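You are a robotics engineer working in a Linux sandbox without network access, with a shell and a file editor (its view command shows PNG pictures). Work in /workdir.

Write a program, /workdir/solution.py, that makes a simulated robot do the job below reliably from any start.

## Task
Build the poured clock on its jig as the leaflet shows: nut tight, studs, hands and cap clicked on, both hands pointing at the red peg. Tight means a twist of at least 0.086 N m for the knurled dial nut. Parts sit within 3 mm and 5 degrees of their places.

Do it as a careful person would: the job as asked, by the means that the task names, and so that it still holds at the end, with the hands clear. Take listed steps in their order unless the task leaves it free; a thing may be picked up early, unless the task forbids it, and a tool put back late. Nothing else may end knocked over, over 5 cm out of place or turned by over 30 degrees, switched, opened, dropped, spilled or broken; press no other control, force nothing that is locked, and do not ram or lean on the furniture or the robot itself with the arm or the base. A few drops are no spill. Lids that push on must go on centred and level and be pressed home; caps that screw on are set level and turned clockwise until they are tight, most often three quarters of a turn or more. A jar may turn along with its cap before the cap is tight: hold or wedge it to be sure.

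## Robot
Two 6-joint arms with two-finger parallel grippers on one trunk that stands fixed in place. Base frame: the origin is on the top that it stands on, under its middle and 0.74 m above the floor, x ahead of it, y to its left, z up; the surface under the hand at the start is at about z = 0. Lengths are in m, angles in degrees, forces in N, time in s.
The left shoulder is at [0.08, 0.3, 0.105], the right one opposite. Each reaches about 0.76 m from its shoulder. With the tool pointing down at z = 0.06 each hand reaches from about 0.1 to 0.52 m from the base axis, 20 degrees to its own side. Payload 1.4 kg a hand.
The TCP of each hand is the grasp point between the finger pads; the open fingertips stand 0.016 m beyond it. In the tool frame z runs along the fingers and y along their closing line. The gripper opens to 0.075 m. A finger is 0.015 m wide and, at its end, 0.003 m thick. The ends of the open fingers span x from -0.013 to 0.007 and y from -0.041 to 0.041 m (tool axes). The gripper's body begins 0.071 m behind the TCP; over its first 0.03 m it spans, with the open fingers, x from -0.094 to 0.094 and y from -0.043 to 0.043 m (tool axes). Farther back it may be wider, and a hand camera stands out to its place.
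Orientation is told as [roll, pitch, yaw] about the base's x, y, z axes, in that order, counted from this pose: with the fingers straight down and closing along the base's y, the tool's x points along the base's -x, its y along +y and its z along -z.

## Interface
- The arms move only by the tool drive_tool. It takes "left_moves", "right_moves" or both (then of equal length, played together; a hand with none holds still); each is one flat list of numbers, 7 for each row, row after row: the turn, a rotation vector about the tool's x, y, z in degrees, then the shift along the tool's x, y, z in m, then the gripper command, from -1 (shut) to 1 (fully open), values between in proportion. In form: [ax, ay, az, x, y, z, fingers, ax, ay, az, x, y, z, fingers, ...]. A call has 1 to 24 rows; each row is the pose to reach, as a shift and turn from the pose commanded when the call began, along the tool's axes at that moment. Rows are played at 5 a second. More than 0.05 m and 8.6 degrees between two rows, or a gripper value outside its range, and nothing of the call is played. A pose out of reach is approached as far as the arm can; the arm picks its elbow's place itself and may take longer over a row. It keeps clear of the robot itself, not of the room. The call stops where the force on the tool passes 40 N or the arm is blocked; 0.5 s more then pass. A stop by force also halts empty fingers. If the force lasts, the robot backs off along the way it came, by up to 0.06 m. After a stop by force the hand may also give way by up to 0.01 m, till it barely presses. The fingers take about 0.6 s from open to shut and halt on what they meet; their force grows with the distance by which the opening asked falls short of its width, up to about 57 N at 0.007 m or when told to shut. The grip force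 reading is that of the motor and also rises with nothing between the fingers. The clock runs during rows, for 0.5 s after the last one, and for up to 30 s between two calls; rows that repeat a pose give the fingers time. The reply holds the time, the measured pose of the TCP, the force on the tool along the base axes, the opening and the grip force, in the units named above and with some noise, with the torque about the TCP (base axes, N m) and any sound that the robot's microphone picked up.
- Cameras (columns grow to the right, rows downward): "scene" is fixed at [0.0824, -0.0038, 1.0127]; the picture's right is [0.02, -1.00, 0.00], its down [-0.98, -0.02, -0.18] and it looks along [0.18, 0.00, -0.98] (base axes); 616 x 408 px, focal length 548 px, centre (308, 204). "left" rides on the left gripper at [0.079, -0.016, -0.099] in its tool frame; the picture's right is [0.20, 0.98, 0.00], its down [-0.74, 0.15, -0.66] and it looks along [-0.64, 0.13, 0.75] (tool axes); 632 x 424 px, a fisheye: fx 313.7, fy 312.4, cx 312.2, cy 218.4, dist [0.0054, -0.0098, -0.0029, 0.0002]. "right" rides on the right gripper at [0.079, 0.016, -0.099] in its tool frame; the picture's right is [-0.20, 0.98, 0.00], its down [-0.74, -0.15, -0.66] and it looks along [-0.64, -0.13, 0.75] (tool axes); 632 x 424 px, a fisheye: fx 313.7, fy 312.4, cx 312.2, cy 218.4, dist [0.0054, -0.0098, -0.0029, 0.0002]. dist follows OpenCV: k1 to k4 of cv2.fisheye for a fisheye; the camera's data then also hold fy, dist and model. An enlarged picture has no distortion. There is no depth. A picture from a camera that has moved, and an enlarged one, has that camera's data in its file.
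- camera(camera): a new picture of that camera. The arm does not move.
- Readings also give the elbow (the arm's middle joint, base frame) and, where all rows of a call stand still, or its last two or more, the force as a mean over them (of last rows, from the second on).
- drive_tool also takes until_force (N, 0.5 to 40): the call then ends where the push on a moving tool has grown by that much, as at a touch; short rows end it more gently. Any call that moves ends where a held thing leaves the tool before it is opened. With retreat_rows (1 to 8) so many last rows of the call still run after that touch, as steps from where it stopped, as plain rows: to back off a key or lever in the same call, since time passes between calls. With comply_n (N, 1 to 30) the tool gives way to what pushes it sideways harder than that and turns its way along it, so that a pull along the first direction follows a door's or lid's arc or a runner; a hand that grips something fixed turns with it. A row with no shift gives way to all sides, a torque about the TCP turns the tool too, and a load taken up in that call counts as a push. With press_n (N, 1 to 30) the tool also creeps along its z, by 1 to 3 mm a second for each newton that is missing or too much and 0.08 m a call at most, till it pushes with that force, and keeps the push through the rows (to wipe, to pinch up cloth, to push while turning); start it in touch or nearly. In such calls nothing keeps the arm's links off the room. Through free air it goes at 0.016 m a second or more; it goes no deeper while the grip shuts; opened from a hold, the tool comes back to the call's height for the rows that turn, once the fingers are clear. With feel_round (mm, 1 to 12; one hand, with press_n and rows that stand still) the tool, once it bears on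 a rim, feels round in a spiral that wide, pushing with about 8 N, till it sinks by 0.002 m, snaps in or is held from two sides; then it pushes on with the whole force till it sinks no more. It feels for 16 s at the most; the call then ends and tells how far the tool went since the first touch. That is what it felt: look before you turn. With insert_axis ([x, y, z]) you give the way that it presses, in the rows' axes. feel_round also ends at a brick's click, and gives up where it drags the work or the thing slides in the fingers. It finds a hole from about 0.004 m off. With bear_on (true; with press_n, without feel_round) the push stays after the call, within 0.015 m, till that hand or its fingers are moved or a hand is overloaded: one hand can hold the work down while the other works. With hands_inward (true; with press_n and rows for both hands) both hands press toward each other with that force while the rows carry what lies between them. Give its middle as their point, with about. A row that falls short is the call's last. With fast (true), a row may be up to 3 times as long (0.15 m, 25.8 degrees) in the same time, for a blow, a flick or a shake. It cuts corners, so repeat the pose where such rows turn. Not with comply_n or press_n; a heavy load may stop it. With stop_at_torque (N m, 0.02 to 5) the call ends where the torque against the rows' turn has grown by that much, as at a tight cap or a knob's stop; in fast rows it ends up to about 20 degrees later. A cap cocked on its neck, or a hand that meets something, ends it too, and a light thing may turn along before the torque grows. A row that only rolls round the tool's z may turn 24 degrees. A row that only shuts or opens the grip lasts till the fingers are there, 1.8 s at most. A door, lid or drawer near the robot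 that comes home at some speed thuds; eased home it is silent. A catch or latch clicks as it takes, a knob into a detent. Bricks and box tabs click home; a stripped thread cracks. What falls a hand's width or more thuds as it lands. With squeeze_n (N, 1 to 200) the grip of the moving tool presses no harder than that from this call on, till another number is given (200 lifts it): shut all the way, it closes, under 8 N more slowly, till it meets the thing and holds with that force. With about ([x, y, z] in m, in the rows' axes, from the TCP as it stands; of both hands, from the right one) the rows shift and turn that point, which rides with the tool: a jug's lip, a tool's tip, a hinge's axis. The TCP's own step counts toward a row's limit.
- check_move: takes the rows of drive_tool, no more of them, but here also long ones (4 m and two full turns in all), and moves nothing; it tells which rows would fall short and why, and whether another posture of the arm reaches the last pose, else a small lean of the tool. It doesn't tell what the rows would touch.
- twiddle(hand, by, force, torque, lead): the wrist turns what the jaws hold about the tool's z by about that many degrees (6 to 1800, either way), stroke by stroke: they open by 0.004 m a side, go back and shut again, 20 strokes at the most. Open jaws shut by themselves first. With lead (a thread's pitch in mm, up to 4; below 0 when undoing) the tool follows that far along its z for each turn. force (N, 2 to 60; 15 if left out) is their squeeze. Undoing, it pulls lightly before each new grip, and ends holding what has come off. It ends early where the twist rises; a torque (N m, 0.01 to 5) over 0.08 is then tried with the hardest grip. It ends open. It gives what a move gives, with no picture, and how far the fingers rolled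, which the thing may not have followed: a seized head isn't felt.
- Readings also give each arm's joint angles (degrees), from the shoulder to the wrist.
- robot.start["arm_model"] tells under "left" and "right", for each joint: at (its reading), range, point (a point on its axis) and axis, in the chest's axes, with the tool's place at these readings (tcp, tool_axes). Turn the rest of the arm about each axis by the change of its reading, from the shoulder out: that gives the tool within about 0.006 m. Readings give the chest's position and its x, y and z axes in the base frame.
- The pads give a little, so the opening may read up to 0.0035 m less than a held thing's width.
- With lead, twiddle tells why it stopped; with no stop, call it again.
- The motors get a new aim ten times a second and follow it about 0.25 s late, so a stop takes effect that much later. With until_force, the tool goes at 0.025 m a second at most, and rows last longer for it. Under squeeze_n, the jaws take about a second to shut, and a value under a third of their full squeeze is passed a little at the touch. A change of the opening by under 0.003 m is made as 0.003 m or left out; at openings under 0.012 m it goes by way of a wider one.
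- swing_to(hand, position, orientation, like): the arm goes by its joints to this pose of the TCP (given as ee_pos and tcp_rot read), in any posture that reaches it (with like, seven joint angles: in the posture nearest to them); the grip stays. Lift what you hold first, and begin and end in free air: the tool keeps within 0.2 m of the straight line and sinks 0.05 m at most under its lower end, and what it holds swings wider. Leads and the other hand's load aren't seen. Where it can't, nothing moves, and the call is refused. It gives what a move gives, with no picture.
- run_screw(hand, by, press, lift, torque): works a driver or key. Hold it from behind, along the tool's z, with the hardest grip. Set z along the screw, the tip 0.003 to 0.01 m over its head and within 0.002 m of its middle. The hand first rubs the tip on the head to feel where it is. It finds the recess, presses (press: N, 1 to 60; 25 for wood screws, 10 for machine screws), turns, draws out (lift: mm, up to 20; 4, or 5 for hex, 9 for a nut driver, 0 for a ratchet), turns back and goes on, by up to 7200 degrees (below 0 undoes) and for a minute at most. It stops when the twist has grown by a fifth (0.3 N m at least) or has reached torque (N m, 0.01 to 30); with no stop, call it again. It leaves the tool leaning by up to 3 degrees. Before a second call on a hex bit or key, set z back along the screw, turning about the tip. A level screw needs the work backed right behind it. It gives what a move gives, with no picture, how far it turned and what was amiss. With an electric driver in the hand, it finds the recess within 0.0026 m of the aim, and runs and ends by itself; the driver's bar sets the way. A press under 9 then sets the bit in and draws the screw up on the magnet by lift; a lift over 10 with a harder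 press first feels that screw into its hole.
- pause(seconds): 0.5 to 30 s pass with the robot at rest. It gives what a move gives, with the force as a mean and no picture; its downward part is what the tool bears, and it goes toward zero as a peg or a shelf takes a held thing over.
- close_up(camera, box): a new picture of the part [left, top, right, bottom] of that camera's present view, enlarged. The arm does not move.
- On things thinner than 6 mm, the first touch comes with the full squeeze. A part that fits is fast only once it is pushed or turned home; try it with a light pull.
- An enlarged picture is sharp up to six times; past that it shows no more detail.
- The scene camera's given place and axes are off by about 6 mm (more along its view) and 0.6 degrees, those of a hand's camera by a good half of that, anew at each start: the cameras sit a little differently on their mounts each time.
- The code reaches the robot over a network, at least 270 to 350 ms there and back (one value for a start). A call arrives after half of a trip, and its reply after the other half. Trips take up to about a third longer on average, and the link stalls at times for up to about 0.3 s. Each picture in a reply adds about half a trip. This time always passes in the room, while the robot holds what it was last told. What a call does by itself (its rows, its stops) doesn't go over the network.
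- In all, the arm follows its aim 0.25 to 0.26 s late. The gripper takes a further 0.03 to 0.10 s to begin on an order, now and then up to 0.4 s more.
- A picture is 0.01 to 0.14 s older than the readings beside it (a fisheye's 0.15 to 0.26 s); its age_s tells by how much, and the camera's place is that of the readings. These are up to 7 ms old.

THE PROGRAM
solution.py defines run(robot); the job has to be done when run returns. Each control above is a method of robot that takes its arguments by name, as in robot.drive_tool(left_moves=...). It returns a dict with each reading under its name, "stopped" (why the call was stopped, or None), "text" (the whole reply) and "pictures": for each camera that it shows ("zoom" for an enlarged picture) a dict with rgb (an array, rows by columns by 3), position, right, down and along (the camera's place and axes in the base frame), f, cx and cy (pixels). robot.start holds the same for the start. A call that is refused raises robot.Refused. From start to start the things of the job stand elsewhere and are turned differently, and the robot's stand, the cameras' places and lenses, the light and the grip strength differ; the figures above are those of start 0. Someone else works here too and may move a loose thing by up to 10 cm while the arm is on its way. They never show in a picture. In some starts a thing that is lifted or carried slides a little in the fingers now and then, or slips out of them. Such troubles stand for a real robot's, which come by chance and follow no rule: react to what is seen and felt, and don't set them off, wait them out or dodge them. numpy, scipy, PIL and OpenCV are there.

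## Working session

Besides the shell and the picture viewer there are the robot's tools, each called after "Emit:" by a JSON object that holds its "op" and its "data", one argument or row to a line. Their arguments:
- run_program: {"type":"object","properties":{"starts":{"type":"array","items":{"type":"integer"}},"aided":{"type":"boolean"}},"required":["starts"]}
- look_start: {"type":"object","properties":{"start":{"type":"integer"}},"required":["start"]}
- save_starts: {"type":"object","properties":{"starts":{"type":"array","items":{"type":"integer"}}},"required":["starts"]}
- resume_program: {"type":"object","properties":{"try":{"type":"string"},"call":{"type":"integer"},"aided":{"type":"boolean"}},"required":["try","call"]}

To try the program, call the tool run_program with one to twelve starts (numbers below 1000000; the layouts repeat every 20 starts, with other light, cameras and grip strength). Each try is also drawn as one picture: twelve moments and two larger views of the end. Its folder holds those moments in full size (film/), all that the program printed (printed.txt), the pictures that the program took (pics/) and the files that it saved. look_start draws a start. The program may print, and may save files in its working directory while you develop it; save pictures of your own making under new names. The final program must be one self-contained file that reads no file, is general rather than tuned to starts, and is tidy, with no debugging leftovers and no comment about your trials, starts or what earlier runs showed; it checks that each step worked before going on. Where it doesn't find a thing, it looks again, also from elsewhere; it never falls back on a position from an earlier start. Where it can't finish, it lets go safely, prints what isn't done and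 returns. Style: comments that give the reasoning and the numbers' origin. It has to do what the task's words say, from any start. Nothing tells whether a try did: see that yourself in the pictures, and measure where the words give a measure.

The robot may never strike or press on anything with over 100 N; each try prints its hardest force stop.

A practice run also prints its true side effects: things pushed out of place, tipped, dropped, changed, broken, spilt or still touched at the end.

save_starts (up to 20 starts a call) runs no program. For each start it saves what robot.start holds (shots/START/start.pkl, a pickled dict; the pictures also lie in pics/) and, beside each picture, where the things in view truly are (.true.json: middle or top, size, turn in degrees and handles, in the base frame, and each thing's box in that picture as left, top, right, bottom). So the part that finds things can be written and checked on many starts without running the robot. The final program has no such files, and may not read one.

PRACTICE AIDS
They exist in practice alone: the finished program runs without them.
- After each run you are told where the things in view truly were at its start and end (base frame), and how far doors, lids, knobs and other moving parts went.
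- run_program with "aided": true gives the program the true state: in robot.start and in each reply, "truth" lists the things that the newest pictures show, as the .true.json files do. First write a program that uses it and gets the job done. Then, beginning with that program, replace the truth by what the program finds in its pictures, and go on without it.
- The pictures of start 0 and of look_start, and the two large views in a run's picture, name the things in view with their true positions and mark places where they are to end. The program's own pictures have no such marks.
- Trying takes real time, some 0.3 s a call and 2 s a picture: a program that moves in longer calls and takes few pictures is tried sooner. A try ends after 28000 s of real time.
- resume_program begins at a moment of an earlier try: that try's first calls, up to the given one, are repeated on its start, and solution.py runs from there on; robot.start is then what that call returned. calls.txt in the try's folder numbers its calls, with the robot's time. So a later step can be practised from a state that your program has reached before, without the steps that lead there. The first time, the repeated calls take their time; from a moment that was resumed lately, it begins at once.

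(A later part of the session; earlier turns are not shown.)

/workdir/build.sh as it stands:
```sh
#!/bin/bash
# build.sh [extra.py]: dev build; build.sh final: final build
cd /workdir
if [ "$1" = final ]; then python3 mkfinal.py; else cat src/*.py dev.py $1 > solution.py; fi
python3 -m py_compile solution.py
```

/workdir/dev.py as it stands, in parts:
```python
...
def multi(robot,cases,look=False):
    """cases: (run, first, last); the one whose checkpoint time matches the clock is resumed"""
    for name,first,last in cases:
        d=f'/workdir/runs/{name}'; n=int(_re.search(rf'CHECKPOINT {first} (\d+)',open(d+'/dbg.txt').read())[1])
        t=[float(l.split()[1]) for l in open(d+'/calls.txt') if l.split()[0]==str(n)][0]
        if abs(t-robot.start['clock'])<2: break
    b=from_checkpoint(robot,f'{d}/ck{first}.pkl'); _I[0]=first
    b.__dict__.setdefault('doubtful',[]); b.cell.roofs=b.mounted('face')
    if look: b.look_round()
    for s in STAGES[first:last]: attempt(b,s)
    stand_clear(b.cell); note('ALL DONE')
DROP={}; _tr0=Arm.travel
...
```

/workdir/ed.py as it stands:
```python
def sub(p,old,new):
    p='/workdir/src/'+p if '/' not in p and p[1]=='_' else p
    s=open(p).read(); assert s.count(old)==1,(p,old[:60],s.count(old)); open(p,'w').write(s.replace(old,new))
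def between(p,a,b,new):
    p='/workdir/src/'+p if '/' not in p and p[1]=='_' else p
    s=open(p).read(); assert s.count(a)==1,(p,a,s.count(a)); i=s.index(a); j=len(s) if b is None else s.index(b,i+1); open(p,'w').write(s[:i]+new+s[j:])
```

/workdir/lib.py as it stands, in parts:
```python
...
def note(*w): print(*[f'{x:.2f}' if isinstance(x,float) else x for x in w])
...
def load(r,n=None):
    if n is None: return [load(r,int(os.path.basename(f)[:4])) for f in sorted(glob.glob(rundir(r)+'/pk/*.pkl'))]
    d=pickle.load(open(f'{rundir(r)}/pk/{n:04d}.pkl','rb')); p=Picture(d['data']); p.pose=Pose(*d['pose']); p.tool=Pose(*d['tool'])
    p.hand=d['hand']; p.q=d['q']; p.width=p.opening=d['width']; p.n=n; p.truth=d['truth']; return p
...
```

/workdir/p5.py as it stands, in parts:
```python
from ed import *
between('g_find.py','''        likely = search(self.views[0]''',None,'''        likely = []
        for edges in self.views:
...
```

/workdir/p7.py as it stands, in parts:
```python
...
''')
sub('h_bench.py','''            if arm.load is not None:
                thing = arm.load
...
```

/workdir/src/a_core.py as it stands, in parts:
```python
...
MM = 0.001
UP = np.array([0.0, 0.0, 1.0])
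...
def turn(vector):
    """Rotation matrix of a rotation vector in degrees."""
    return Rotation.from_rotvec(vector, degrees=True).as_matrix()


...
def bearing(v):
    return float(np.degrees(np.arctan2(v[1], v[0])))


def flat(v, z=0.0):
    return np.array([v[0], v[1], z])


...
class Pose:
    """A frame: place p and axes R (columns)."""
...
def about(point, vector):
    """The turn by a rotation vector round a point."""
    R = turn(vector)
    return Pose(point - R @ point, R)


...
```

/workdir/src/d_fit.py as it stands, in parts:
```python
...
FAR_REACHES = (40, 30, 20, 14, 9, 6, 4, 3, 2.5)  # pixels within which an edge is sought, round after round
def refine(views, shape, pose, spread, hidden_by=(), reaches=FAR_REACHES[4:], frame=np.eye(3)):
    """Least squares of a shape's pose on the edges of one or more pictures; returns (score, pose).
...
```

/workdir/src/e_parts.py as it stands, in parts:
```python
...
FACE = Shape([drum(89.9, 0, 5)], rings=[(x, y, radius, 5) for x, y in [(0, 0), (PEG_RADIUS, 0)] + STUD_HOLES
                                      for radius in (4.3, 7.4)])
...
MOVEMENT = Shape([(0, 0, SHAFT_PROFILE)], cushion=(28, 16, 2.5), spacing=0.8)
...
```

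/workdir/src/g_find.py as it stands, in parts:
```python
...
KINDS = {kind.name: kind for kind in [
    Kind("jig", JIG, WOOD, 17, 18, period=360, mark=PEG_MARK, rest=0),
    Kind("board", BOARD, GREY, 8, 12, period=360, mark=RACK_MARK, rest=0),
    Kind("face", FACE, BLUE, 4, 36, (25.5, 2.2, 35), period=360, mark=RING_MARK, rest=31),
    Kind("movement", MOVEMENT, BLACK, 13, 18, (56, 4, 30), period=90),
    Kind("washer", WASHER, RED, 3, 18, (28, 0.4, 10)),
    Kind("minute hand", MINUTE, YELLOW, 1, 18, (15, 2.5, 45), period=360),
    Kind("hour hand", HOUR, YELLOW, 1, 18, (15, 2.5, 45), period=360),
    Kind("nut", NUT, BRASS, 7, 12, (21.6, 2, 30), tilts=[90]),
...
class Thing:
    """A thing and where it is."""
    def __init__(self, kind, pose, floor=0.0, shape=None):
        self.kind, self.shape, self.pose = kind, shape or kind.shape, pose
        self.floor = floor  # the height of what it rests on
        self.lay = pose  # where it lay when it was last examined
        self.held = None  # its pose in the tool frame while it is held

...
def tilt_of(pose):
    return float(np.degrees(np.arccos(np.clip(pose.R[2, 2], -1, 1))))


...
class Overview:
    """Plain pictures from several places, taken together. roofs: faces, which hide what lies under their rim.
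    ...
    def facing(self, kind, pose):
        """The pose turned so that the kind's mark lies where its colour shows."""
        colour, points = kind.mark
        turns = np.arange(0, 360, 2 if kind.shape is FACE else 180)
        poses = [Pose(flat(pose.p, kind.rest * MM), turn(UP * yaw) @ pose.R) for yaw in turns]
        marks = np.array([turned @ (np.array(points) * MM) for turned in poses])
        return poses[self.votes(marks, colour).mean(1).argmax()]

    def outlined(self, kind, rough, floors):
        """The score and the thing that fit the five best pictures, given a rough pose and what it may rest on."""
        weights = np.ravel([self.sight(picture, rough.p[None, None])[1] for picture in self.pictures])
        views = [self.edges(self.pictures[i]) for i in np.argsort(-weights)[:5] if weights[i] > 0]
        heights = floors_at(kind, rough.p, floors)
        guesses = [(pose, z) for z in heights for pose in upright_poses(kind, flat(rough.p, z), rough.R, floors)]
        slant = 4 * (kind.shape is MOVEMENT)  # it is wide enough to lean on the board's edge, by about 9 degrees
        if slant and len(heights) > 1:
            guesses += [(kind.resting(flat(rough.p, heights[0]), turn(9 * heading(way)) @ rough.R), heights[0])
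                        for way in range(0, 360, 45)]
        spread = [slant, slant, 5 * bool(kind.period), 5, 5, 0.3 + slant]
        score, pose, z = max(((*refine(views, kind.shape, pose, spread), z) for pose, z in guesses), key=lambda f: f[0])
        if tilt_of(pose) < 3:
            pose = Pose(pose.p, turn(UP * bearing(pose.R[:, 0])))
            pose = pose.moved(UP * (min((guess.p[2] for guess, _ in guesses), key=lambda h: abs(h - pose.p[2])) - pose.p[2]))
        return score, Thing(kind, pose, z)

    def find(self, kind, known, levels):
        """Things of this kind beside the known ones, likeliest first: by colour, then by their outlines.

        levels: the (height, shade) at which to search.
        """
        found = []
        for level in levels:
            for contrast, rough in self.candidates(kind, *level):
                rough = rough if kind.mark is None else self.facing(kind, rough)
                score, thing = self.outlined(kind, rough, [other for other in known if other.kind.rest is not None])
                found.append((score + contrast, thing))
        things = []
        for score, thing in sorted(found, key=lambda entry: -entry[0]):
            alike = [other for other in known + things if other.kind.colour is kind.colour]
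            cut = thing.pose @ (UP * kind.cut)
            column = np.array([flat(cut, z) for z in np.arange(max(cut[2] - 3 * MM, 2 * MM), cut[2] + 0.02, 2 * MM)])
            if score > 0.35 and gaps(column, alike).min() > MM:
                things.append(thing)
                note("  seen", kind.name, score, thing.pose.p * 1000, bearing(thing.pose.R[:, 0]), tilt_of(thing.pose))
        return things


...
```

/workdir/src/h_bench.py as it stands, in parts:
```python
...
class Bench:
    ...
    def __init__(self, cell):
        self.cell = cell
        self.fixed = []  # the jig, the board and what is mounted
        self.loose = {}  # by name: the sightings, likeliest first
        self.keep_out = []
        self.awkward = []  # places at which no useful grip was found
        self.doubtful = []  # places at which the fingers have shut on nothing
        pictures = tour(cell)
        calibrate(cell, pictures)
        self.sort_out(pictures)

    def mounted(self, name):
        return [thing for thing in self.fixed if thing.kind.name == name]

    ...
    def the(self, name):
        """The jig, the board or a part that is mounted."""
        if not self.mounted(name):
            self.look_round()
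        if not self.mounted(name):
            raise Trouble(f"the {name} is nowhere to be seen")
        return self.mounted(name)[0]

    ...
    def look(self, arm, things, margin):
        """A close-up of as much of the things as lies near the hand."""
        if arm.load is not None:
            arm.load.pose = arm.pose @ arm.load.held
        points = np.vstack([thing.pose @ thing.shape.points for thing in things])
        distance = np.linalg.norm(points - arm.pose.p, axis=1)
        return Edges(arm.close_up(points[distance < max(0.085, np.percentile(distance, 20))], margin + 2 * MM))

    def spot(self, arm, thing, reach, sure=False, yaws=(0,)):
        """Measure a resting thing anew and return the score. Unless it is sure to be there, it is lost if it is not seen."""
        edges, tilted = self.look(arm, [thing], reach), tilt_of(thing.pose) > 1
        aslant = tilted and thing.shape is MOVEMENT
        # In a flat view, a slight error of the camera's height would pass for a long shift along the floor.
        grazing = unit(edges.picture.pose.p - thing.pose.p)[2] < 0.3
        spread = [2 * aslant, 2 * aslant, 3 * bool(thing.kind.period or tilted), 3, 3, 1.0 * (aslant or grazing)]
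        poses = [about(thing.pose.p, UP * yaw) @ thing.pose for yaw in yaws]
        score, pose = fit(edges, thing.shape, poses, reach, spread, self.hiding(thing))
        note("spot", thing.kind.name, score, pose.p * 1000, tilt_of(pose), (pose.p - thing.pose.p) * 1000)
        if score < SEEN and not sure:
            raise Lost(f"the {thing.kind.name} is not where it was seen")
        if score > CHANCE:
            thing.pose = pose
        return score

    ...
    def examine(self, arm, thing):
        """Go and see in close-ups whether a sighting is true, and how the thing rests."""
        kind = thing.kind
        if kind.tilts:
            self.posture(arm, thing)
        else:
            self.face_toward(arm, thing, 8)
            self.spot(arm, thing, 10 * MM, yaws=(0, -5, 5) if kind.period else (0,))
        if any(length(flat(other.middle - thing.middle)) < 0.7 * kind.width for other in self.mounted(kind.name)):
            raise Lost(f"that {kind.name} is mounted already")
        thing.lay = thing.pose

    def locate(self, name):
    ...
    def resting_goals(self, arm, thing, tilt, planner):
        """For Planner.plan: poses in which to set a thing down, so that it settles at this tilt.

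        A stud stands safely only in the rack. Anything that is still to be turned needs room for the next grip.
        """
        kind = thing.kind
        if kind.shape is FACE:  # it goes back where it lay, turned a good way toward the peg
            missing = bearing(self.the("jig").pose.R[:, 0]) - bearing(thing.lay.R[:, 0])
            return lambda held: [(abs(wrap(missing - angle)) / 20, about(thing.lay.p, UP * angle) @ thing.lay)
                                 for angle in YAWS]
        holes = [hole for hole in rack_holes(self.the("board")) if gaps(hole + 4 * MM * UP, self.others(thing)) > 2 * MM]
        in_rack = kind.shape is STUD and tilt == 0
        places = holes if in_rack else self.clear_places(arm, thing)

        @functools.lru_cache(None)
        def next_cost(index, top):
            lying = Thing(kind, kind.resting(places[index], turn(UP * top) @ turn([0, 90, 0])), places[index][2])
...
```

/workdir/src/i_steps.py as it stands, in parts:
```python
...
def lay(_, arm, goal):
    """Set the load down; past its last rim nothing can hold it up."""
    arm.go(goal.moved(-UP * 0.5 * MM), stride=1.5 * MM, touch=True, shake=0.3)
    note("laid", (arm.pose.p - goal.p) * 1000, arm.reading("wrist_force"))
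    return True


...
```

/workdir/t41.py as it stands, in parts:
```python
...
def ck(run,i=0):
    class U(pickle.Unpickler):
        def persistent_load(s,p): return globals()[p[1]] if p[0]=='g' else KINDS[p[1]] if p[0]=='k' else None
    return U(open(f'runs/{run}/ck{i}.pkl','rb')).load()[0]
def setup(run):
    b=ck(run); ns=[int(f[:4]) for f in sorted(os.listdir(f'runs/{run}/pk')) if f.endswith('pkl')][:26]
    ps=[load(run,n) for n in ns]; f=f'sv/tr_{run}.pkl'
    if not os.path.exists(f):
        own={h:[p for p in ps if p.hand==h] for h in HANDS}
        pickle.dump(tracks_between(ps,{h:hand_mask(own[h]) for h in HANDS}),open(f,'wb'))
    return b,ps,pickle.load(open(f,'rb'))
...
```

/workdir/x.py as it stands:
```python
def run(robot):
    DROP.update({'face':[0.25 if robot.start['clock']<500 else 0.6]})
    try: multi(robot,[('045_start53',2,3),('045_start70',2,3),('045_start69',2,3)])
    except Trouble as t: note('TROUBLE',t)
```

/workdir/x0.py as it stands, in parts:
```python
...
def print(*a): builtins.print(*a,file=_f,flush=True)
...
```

View /workdir/v/a.png

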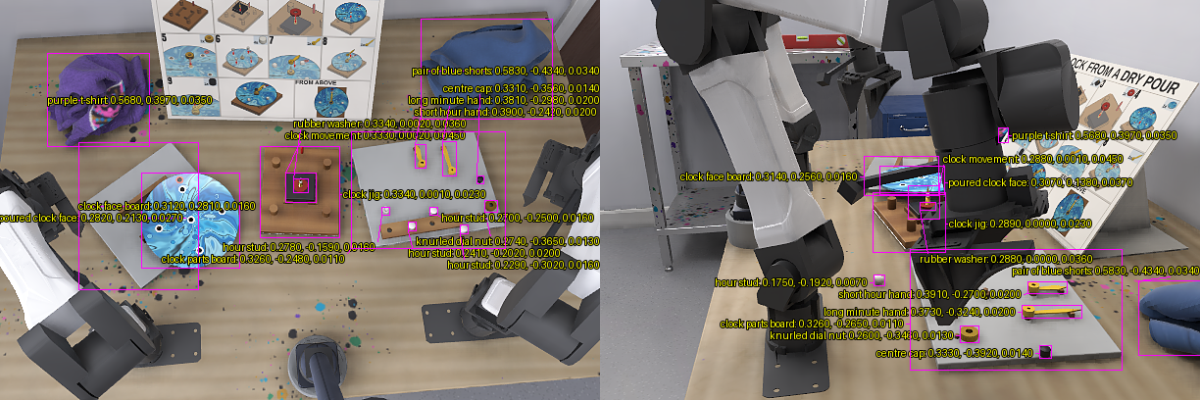

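```bash
cd /workdir && cp -r src src_bak_045 && cat > e1.py <<'E'
from ed import *
sub('g_find.py','''        poses = [Pose(flat(pose.p, kind.rest * MM), turn(UP * yaw) @ pose.R) for yaw in turns]
''','''        poses = [pose @ Pose(R=turn(UP * yaw)) for yaw in turns]
''')
sub('g_find.py','''                rough = rough if kind.mark is None else self.facing(kind, rough)
''','''                if kind.mark:
                    rough = self.facing(kind, Pose(flat(rough.p, kind.rest * MM), rough.R))
''')
sub('g_find.py','''    def outlined(self, kind, rough, floors):
''','''    def fallen(self, kind, views, pose):
        """The (score, pose) of a face or hand at any height and slant: after a slip it may lean on anything."""
        for _ in range(3):
            _, pose = refine(views, kind.shape, pose, [8, 8, 3, 8, 8, 8], reaches=FAR_REACHES[0 if kind.mark else 4:])
            pose = self.facing(kind, pose) if kind.mark else pose
        return refine(views, kind.shape, pose, [3] * 6)

    def outlined(self, kind, rough, floors):
''')
sub('g_find.py','''        if tilt_of(pose) < 3:
            pose = Pose(pose.p, turn''','''        if kind.width and kind.period == 360:
            free_score, free = self.fallen(kind, views, pose)
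            note("   free", kind.name, score, free_score, free.p * 1000, bearing(free.R[:, 0]), tilt_of(free))
            if free_score > max(score + 0.12, 0.45):
                return free_score, Thing(kind, free, z)
        if tilt_of(pose) < 3:
            pose = Pose(pose.p, turn''')
sub('h_bench.py','''        edges, tilted = self.look(arm, [thing], reach), tilt_of(thing.pose) > 1
        aslant = tilted and thing.shape is MOVEMENT
''','''        edges, tilted = self.look(arm, [thing], reach), tilt_of(thing.pose) > 0.01
        aslant = tilted and not thing.kind.tilts
''')
sub('h_bench.py','''        thing.lay = thing.pose
''','''        if thing.shape is FACE and (self.stand is None or tilt_of(thing.pose) < 0.01):
            self.stand = thing.pose
''')
sub('h_bench.py','''        self.keep_out = []
''','''        self.keep_out = []
        self.stand = None  # where the face last lay level
''')
sub('g_find.py','''        self.lay = pose  # where it lay when it was last examined
''','')
sub('h_bench.py','''# it goes back where it lay, turned a good way toward the peg
            missing = bearing(self.the("jig").pose.R[:, 0]) - bearing(thing.lay.R[:, 0])''','''# it goes back on its stand, turned a good way toward the peg
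            missing = bearing(self.the("jig").pose.R[:, 0]) - bearing(self.stand.R[:, 0])''')
sub('h_bench.py','about(thing.lay.p, UP * angle) @ thing.lay)','about(self.stand.p, UP * angle) @ self.stand)')
E
python3 e1.py; grep -n "\.lay\b" src/*.py; cat > t49.py <<'E'
from t41 import *
import lib
from multiprocessing import Pool
def job(c):
    run,cr,i,a,b,name=c; B=ck(cr,i); out=[]
    ps=[p for p in (load(run,n) for n in (int(f[:4]) for f in sorted(os.listdir(f'runs/{run}/pk')) if f.endswith('pkl')) if a<=n<=b) if p.dist is not None]
    lib.note=lambda *w:out.append(' '.join(f'{x:.2f}' if isinstance(x,float) else str(np.round(x,1) if isinstance(x,np.ndarray) else x) for x in w))
    k=lib.KINDS[name]; o=lib.Overview(ps,B.cell.arms,B.mounted('face')); o.find(k,B.fixed,[(k.level,0)])
    return f'{run} {len(ps)}\n'+'\n'.join(out[:2]+[l for l in out if 'seen' in l][:1])
C=[('052_start53','045_start53',2,158,235,'face'),('053_start70','045_start70',2,237,314,'face'),('052_start53','045_start53',2,239,315,'face'),
('044_start42','044_start42',10,805,882,'hour hand'),('044_start42','044_start42',10,421,498,'hour hand'),('044_start42','044_start42',10,421,498,'minute hand'),('045_start63','045_start63',2,147,224,'face'),('051_start70','045_start70',14,698,776,'hour hand')]
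print('\n'.join(Pool(2).map(job,C)))
E
python3 t49.py
```

```text
052_start53 26
   free face 0.23 0.89 [283.5 213.   23.7] 13.07 15.47
  seen face 1.27 [283.5 213.   23.7] 13.07 15.47
  seen face 1.27 [283.5 213.   23.7] 13.07 15.47
053_start70 26
   free face 0.57 0.86 [307.2 137.3  34.2] -48.57 2.32
  seen face 1.35 [307.2 137.3  34.2] -48.57 2.32
  seen face 1.35 [307.2 137.3  34.2] -48.57 2.32
052_start53 26
   free face 0.23 0.89 [283.4 212.8  23.7] 13.03 15.45
  seen face 1.28 [283.4 212.8  23.7] 13.03 15.45
  seen face 1.28 [283.4 212.8  23.7] 13.03 15.45
044_start42 26
   free hour hand 0.59 0.62 [ 380.8 -264.7   13.4] 28.04 18.92
   free hour hand 0.66 0.71 [ 353.9 -315.9   15.1] 16.17 12.94
  seen hour hand 1.15 [ 356.3 -319.4    9. ] 16.28 0.00
044_start42 26
   free hour hand 0.73 0.73 [ 374.  -255.9   16.6] 4.96 1.71
   free hour hand 0.72 0.71 [ 348.4 -309.3   15.6] -0.06 3.91
  seen hour hand 1.34 [ 374.3 -255.8   16. ] 4.60 0.00
044_start42 26
   free minute hand 0.76 0.75 [ 347.7 -309.3   16.1] 2.16 1.44
   free minute hand 0.44 0.42 [ 374.4 -256.    16.3] 7.86 3.67
  seen minute hand 1.32 [ 347.6 -309.2   16. ] 1.83 0.00
045_start63 26
   free face 0.84 0.83 [307.2 237.8  30.4] -14.42 0.82
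  seen face 1.34 [306.9 237.   31. ] -14.12 0.00
  seen face 1.34 [306.9 237.   31. ] -14.12 0.00
051_start70 26
   free hour hand 0.73 0.70 [ 342.8 -321.5   15.6] -3.76 6.34
   free hour hand 0.44 0.48 [ 391.7 -323.7   15.7] -178.42 11.92
  seen hour hand 1.27 [ 342.  -321.4   16. ] -2.51 0.00
```

```bash
cd /workdir && cat > e1.py <<'E'
from ed import *
between('g_find.py','    def fallen(self','    def outlined(self','''    def fallen(self, face, views, pose):
        """The (score, pose) of the face at any height and slant: after a slip it may lean on its stand or the jig."""
        for _ in range(3):
            pose = self.facing(face, refine(views, FACE, pose, [8, 8, 3, 8, 8, 8], reaches=FAR_REACHES)[1])
        return refine(views, FACE, pose, [3] * 6)

''')
sub('g_find.py','        if kind.width and kind.period == 360:\n','        if kind is KINDS["face"]:\n')
E
python3 e1.py; cat > x.py <<'E'
def run(robot):
    DROP.update({'face':[0.25,0.9] if robot.start['clock']<500 else [0.6,0.5]})
    try: multi(robot,[('045_start53',2,3),('045_start70',2,3),('045_start69',2,3)])
    except Trouble as t: note('TROUBLE',t)
E
sed -i "s/b.__dict__.setdefault('doubtful',\[\]);/b.__dict__.setdefault('stand',None);/" dev.py; ./build.sh x.py
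```

```text
(no output)
```

Emit:
{"op": "resume_program", "data": {
  "try": "045_start53",
  "call": 138
}}

```text
start 53: the program ran to its end; ended at 1029 s after 221 calls; force stops 0; side effects: none; picture: runs/054_start53/film.png
truly, at the start (base frame, m): clock jig middle [0.334, 0.001, 0.023], turned -96.0 degrees; clock movement middle [0.314, -0.172, 0.036], turned 166.0 degrees; rubber washer middle [0.306, -0.249, 0.018], turned -85.0 degrees; poured clock face middle [0.312, 0.281, 0.034], turned -53.0 degrees; knurled dial nut middle [0.274, -0.365, 0.013], turned -132.0 degrees; hour stud middle [0.278, -0.159, 0.016], turned 175.0 degrees; hour stud middle [0.241, -0.202, 0.02], turned -85.0 degrees; hour stud middle [0.27, -0.25, 0.016], turned 153.0 degrees; hour stud middle [0.229, -0.302, 0.016], turned -150.0 degrees; short hour hand middle [0.39, -0.242, 0.02], turned -85.0 degrees; long minute hand middle [0.381, -0.298, 0.02], turned -85.0 degrees; centre cap middle [0.331, -0.356, 0.014], turned 7.0 degrees; clock face board middle [0.312, 0.281, 0.016], turned -53.0 degrees; clock parts board middle [0.326, -0.248, 0.011], turned -85.0 degrees; purple t-shirt middle [0.568, 0.397, 0.035], its own corners (two of the hem, then the upper outer ends) [[0.649, 0.392, 0.002], [0.573, 0.374, 0.001], [0.552, 0.495, 0.001], [0.629, 0.324, 0.003]], the middle of its top edge [0.476, 0.45, 0.002], 17% lying open; pair of blue shorts middle [0.583, -0.434, 0.034], its own corners (two of the hem, then the upper outer ends) [[0.629, -0.444, 0.001], [0.62, -0.315, 0.001], [0.516, -0.316, 0.006], [0.49, -0.464, 0.002]], the middle of its top edge [0.563, -0.358, 0.001], 18% lying open
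truly, at the end (base frame, m): clock jig middle [0.334, 0.001, 0.023], turned -96.0 degrees; clock movement middle [0.333, 0.002, 0.045], turned -96.0 degrees; poured clock face middle [0.333, 0.002, 0.041], turned -96.0 degrees; knurled dial nut middle [0.274, -0.365, 0.013], turned -132.0 degrees; hour stud middle [0.278, -0.159, 0.016], turned 175.0 degrees; hour stud middle [0.241, -0.202, 0.02], turned -85.0 degrees; hour stud middle [0.27, -0.25, 0.016], turned 153.0 degrees; hour stud middle [0.229, -0.302, 0.016], turned -150.0 degrees; short hour hand middle [0.39, -0.242, 0.02], turned -85.0 degrees; long minute hand middle [0.381, -0.298, 0.02], turned -85.0 degrees; centre cap middle [0.331, -0.356, 0.014], turned 7.0 degrees; clock face board middle [0.312, 0.281, 0.016], turned -53.0 degrees; clock parts board middle [0.326, -0.248, 0.011], turned -85.0 degrees; purple t-shirt middle [0.568, 0.397, 0.035], its own corners (two of the hem, then the upper outer ends) [[0.649, 0.392, 0.002], [0.573, 0.374, 0.001], [0.552, 0.495, 0.001], [0.629, 0.324, 0.003]], the middle of its top edge [0.476, 0.45, 0.002], 17% lying open; pair of blue shorts middle [0.583, -0.434, 0.034], its own corners (two of the hem, then the upper outer ends) [[0.629, -0.444, 0.001], [0.62, -0.315, 0.001], [0.516, -0.316, 0.006], [0.49, -0.464, 0.002]], the middle of its top edge [0.563, -0.358, 0.001], 18% lying open
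```

Emit:
{"op": "resume_program", "data": {
  "try": "045_start70",
  "call": 218
}}

```text
start 70: the program ran to its end; ended at 1252 s after 220 calls; force stops 0; side effects: none; picture: runs/055_start70/film.png
truly, at the start (base frame, m): clock jig middle [0.289, 0.0, 0.023], turned -171.0 degrees; clock movement middle [0.342, -0.167, 0.036], turned -76.0 degrees; rubber washer middle [0.306, -0.264, 0.018], turned -94.0 degrees; poured clock face middle [0.314, 0.256, 0.034], turned -107.0 degrees; knurled dial nut middle [0.26, -0.346, 0.013], turned -130.0 degrees; hour stud middle [0.253, -0.165, 0.02], turned -94.0 degrees; hour stud middle [0.175, -0.192, 0.007], turned 97.0 degrees; hour stud middle [0.247, -0.249, 0.02], turned -94.0 degrees; hour stud middle [0.244, -0.291, 0.02], turned -94.0 degrees; short hour hand middle [0.391, -0.27, 0.02], turned -94.0 degrees; long minute hand middle [0.373, -0.324, 0.02], turned -94.0 degrees; centre cap middle [0.333, -0.392, 0.014], turned 82.0 degrees; clock face board middle [0.314, 0.256, 0.016], turned -107.0 degrees; clock parts board middle [0.326, -0.265, 0.011], turned -94.0 degrees; purple t-shirt middle [0.568, 0.397, 0.035], its own corners (two of the hem, then the upper outer ends) [[0.649, 0.392, 0.002], [0.573, 0.374, 0.001], [0.552, 0.495, 0.001], [0.629, 0.324, 0.003]], the middle of its top edge [0.476, 0.45, 0.002], 17% lying open; pair of blue shorts middle [0.583, -0.434, 0.034], its own corners (two of the hem, then the upper outer ends) [[0.629, -0.444, 0.001], [0.62, -0.315, 0.001], [0.516, -0.316, 0.006], [0.49, -0.464, 0.002]], the middle of its top edge [0.563, -0.358, 0.001], 18% lying open
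truly, at the end (base frame, m): clock jig middle [0.289, 0.0, 0.023], turned -171.0 degrees; clock movement middle [0.288, 0.0, 0.045], turned -81.0 degrees; rubber washer middle [0.288, 0.0, 0.036], turned -57.0 degrees; poured clock face middle [0.289, 0.0, 0.041], turned -171.0 degrees; knurled dial nut middle [0.26, -0.346, 0.013], turned -130.0 degrees; hour stud middle [0.253, -0.165, 0.02], turned -94.0 degrees; hour stud middle [0.175, -0.192, 0.007], turned 97.0 degrees; hour stud middle [0.247, -0.249, 0.02], turned -94.0 degrees; hour stud middle [0.244, -0.291, 0.02], turned -94.0 degrees; short hour hand middle [0.391, -0.27, 0.02], turned -94.0 degrees; long minute hand middle [0.373, -0.324, 0.02], turned -94.0 degrees; centre cap middle [0.333, -0.392, 0.014], turned 82.0 degrees; clock face board middle [0.314, 0.256, 0.016], turned -107.0 degrees; clock parts board middle [0.326, -0.265, 0.011], turned -94.0 degrees; purple t-shirt middle [0.568, 0.397, 0.035], its own corners (two of the hem, then the upper outer ends) [[0.649, 0.392, 0.002], [0.573, 0.374, 0.001], [0.552, 0.495, 0.001], [0.629, 0.324, 0.003]], the middle of its top edge [0.476, 0.45, 0.002], 17% lying open; pair of blue shorts middle [0.583, -0.434, 0.034], its own corners (two of the hem, then the upper outer ends) [[0.629, -0.444, 0.001], [0.62, -0.315, 0.001], [0.516, -0.316, 0.006], [0.49, -0.464, 0.002]], the middle of its top edge [0.563, -0.358, 0.001], 18% lying open
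```

```bash
cd /workdir && for d in $(ls -d runs/* | tail -2); do echo $d; grep "DROPPED\|LOST\|plan\|spot face\|seen face\|follow jig\|TROUBLE\|DONE" $d/dbg.txt | cut -c1-90 | sed -n 5,28p; done
```

```text
runs/054_start53
[157] DROPPED face [252.1 183.4 106. ]
[157] LOST dropped
[234] follow jig 0.53 0.53 [-0.  0.  0.]
[234]   seen face 1.40 [329.2 242.1  31. ] 29.63 0.00
[237] spot face 0.93 [329.8 242.   31. ] 0.00 [ 0.6 -0.1  0. ]
[239] plan face 0.67 (287,307,50 y30 l35) 31.00 (337,79,57 y-6 l35)
[243] spot face 0.75 [330.5 243.8  31. ] 0.00 [0.7 1.8 0. ]
[247] spot face 0.82 [330.3 244.   31. ] 0.00 [-0.2  0.2 -0. ]
[251] DROPPED face [332.4 102.5 105.4]
[251] LOST dropped
[329] follow jig 0.20 [ 0.5 -0.2  0. ]
[329]   seen face 1.19 [339.9  59.5  37.4] -6.98 17.87
[332] spot face 0.94 [339.8  59.6  37.7] 17.75 [-0.2  0.1  0.2]
[334] plan face 0.61 (344,139,32 y-7 l35) 31.00 (337,79,57 y-6 l35)
[337] spot face 0.86 [340.5  60.6  37.7] 17.97 [0.8 1.  0. ]
[342] spot face 0.80 [339.8  60.8  37.2] 17.88 [-0.7  0.2 -0.5]
[356] spot face 0.83 [333.2   1.6  38. ] 0.00 [-0.7 -0.1  0. ]
[359] ALL DONE
runs/055_start70
[236] DROPPED face [240.7  70.3 104.4]
[236] LOST dropped
[314] follow jig 0.50 0.50 [ 0.2 -0.2  0. ]
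[314]   seen face 1.34 [307.9 136.   34.4] -48.86 2.36
[317] spot face 0.94 [308.4 136.4  34.2] 2.52 [ 0.5  0.4 -0.2]
[319] plan face 0.19 (246,90,55 y-49 l37) 31.00 (211,-6,57 y-81 l35)
[322] spot face 0.83 [308.1 135.9  34.4] 2.45 [-0.3 -0.6  0.2]
[326] spot face 0.46 [308.1 136.1  33.2] 2.56 [ 0.   0.3 -1.2]
[330] DROPPED face [228.4  42.8 107.3]
[330] LOST dropped
[408] follow jig 0.33 [ 0.1 -0.1  0. ]
[408]   seen face 1.22 [304.8  89.   30.9] -58.96 14.38
[411] spot face 0.93 [305.1  88.7  30.4] 14.14 [ 0.3 -0.3 -0.5]
[413] plan face 0.25 (235,59,54 y-60 l48) 31.00 (211,-6,57 y-81 l35)
[416] spot face 0.81 [305.4  89.3  30.4] 14.06 [ 0.3  0.6 -0. ]
[420] spot face 0.74 [304.3  88.1  30.2] 14.21 [-1.2 -1.2 -0.1]
[435] spot face 0.79 [289.1   0.7  38. ] 0.00 [ 0.7 -1.2  0. ]
[438] ALL DONE
```

```bash
cd /workdir && cat build.sh && grep -n "def follow" -A45 src/*.py | cut -c1-170
```

```text
#!/bin/bash
# build.sh [extra.py]: dev build; build.sh final: final build
cd /workdir
if [ "$1" = final ]; then python3 mkfinal.py; else cat src/*.py dev.py $1 > solution.py; fi
python3 -m py_compile solution.py
src/h_bench.py:191:    def follow(self, overview, kind):
src/h_bench.py-192-        """Find the jig or the board. If it has been moved since it was last seen, what is mounted has gone along."""
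src/h_bench.py-193-        riders = [thing for thing in self.fixed if (thing.shape is BOARD) == (kind.shape is BOARD)]
src/h_bench.py-194-        seen = overview.find(kind, [], [(kind.level, 0)])[:1]
src/h_bench.py-195-        if not riders:
src/h_bench.py-196-            self.fixed += seen
src/h_bench.py-197-            return
src/h_bench.py-198-        before = self.mounted(kind.name)[0].pose
src/h_bench.py-199-        fits = [overview.outlined(kind, pose, []) for pose in [before] + [thing.pose for thing in seen]]
src/h_bench.py-200-        score, now = fits[-1] if fits[-1][0] > fits[0][0] + 0.05 else fits[0]
src/h_bench.py-201-        note("follow", kind.name, *[f[0] for f in fits], (now.pose.p - before.p) * 1000)
src/h_bench.py-202-        if score < CHANCE and kind.shape is not BOARD:
src/h_bench.py-203-            raise Lost("the clock is not seen to sit on its jig")
src/h_bench.py-204-        if score > CHANCE and length(flat(now.pose.p - before.p)) > 3 * MM:
src/h_bench.py-205-            angle = bearing(now.pose.R[:, 0]) - bearing(before.R[:, 0])
src/h_bench.py-206-            motion = about(before.p, UP * angle).moved(flat(now.pose.p - before.p))
src/h_bench.py-207-            for thing in riders:
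src/h_bench.py-208-                thing.pose = motion @ thing.pose
src/h_bench.py-209-
src/h_bench.py-210-    def sort_out(self, pictures):
src/h_bench.py-211-        """Find all that is not mounted yet. Once the face is on, it hides the jig and is looked for in its stead."""
src/h_bench.py-212-        overview, self.loose = Overview(pictures, self.cell.arms, self.cell.roofs), {}
src/h_bench.py-213-        for kind in (DIAL if self.mounted("face") else KINDS["jig"], KINDS["board"]):
src/h_bench.py-214-            self.follow(overview, kind)
src/h_bench.py-215-        for name, kind in KINDS.items():
src/h_bench.py-216-            if kind.width and len(self.mounted(name)) < kind.count:
src/h_bench.py-217-                # What has slipped from the fingers may lie on the mounted face, or on the table in the shade.
src/h_bench.py-218-                levels = [(kind.level, 0)] + [(0.048, 0)] * len(self.mounted("face"))
src/h_bench.py-219-                levels += [(0.006, 0.45)] * (kind.shape not in (FACE, MOVEMENT))
src/h_bench.py-220-                self.loose[name] = overview.find(kind, self.others(), levels)
src/h_bench.py-221-        self.keep_out = [Thing(None, Pose(flat(arm.model.point[0])), shape=FOOT) for arm in self.cell.arms.values()]
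src/h_bench.py-222-        for board in self.mounted("board"):
src/h_bench.py-223-            self.keep_out.append(Thing(None, Pose([(board.pose @ BOARD.points)[:, 0].max(), 0, 0]), shape=BEYOND))
src/h_bench.py-224-
src/h_bench.py-225-    def look_round(self):
src/h_bench.py-226-        self.sort_out(tour(self.cell))
src/h_bench.py-227-
src/h_bench.py-228-    def the(self, name):
src/h_bench.py-229-        """The jig, the board or a part that is mounted."""
src/h_bench.py-230-        if not self.mounted(name):
src/h_bench.py-231-            self.look_round()
src/h_bench.py-232-        if not self.mounted(name):
src/h_bench.py-233-            raise Trouble(f"the {name} is nowhere to be seen")
src/h_bench.py-234-        return self.mounted(name)[0]
src/h_bench.py-235-
src/h_bench.py-236-    def planner(self, arm, thing):
```

```bash
cd /workdir && wc -l src/*.py
```

```text
   236 src/a_core.py
   159 src/b_calib.py
   257 src/c_arm.py
   268 src/d_fit.py
    56 src/e_parts.py
    56 src/f_survey.py
   285 src/g_find.py
   525 src/h_bench.py
   373 src/i_steps.py
  2215 total
```

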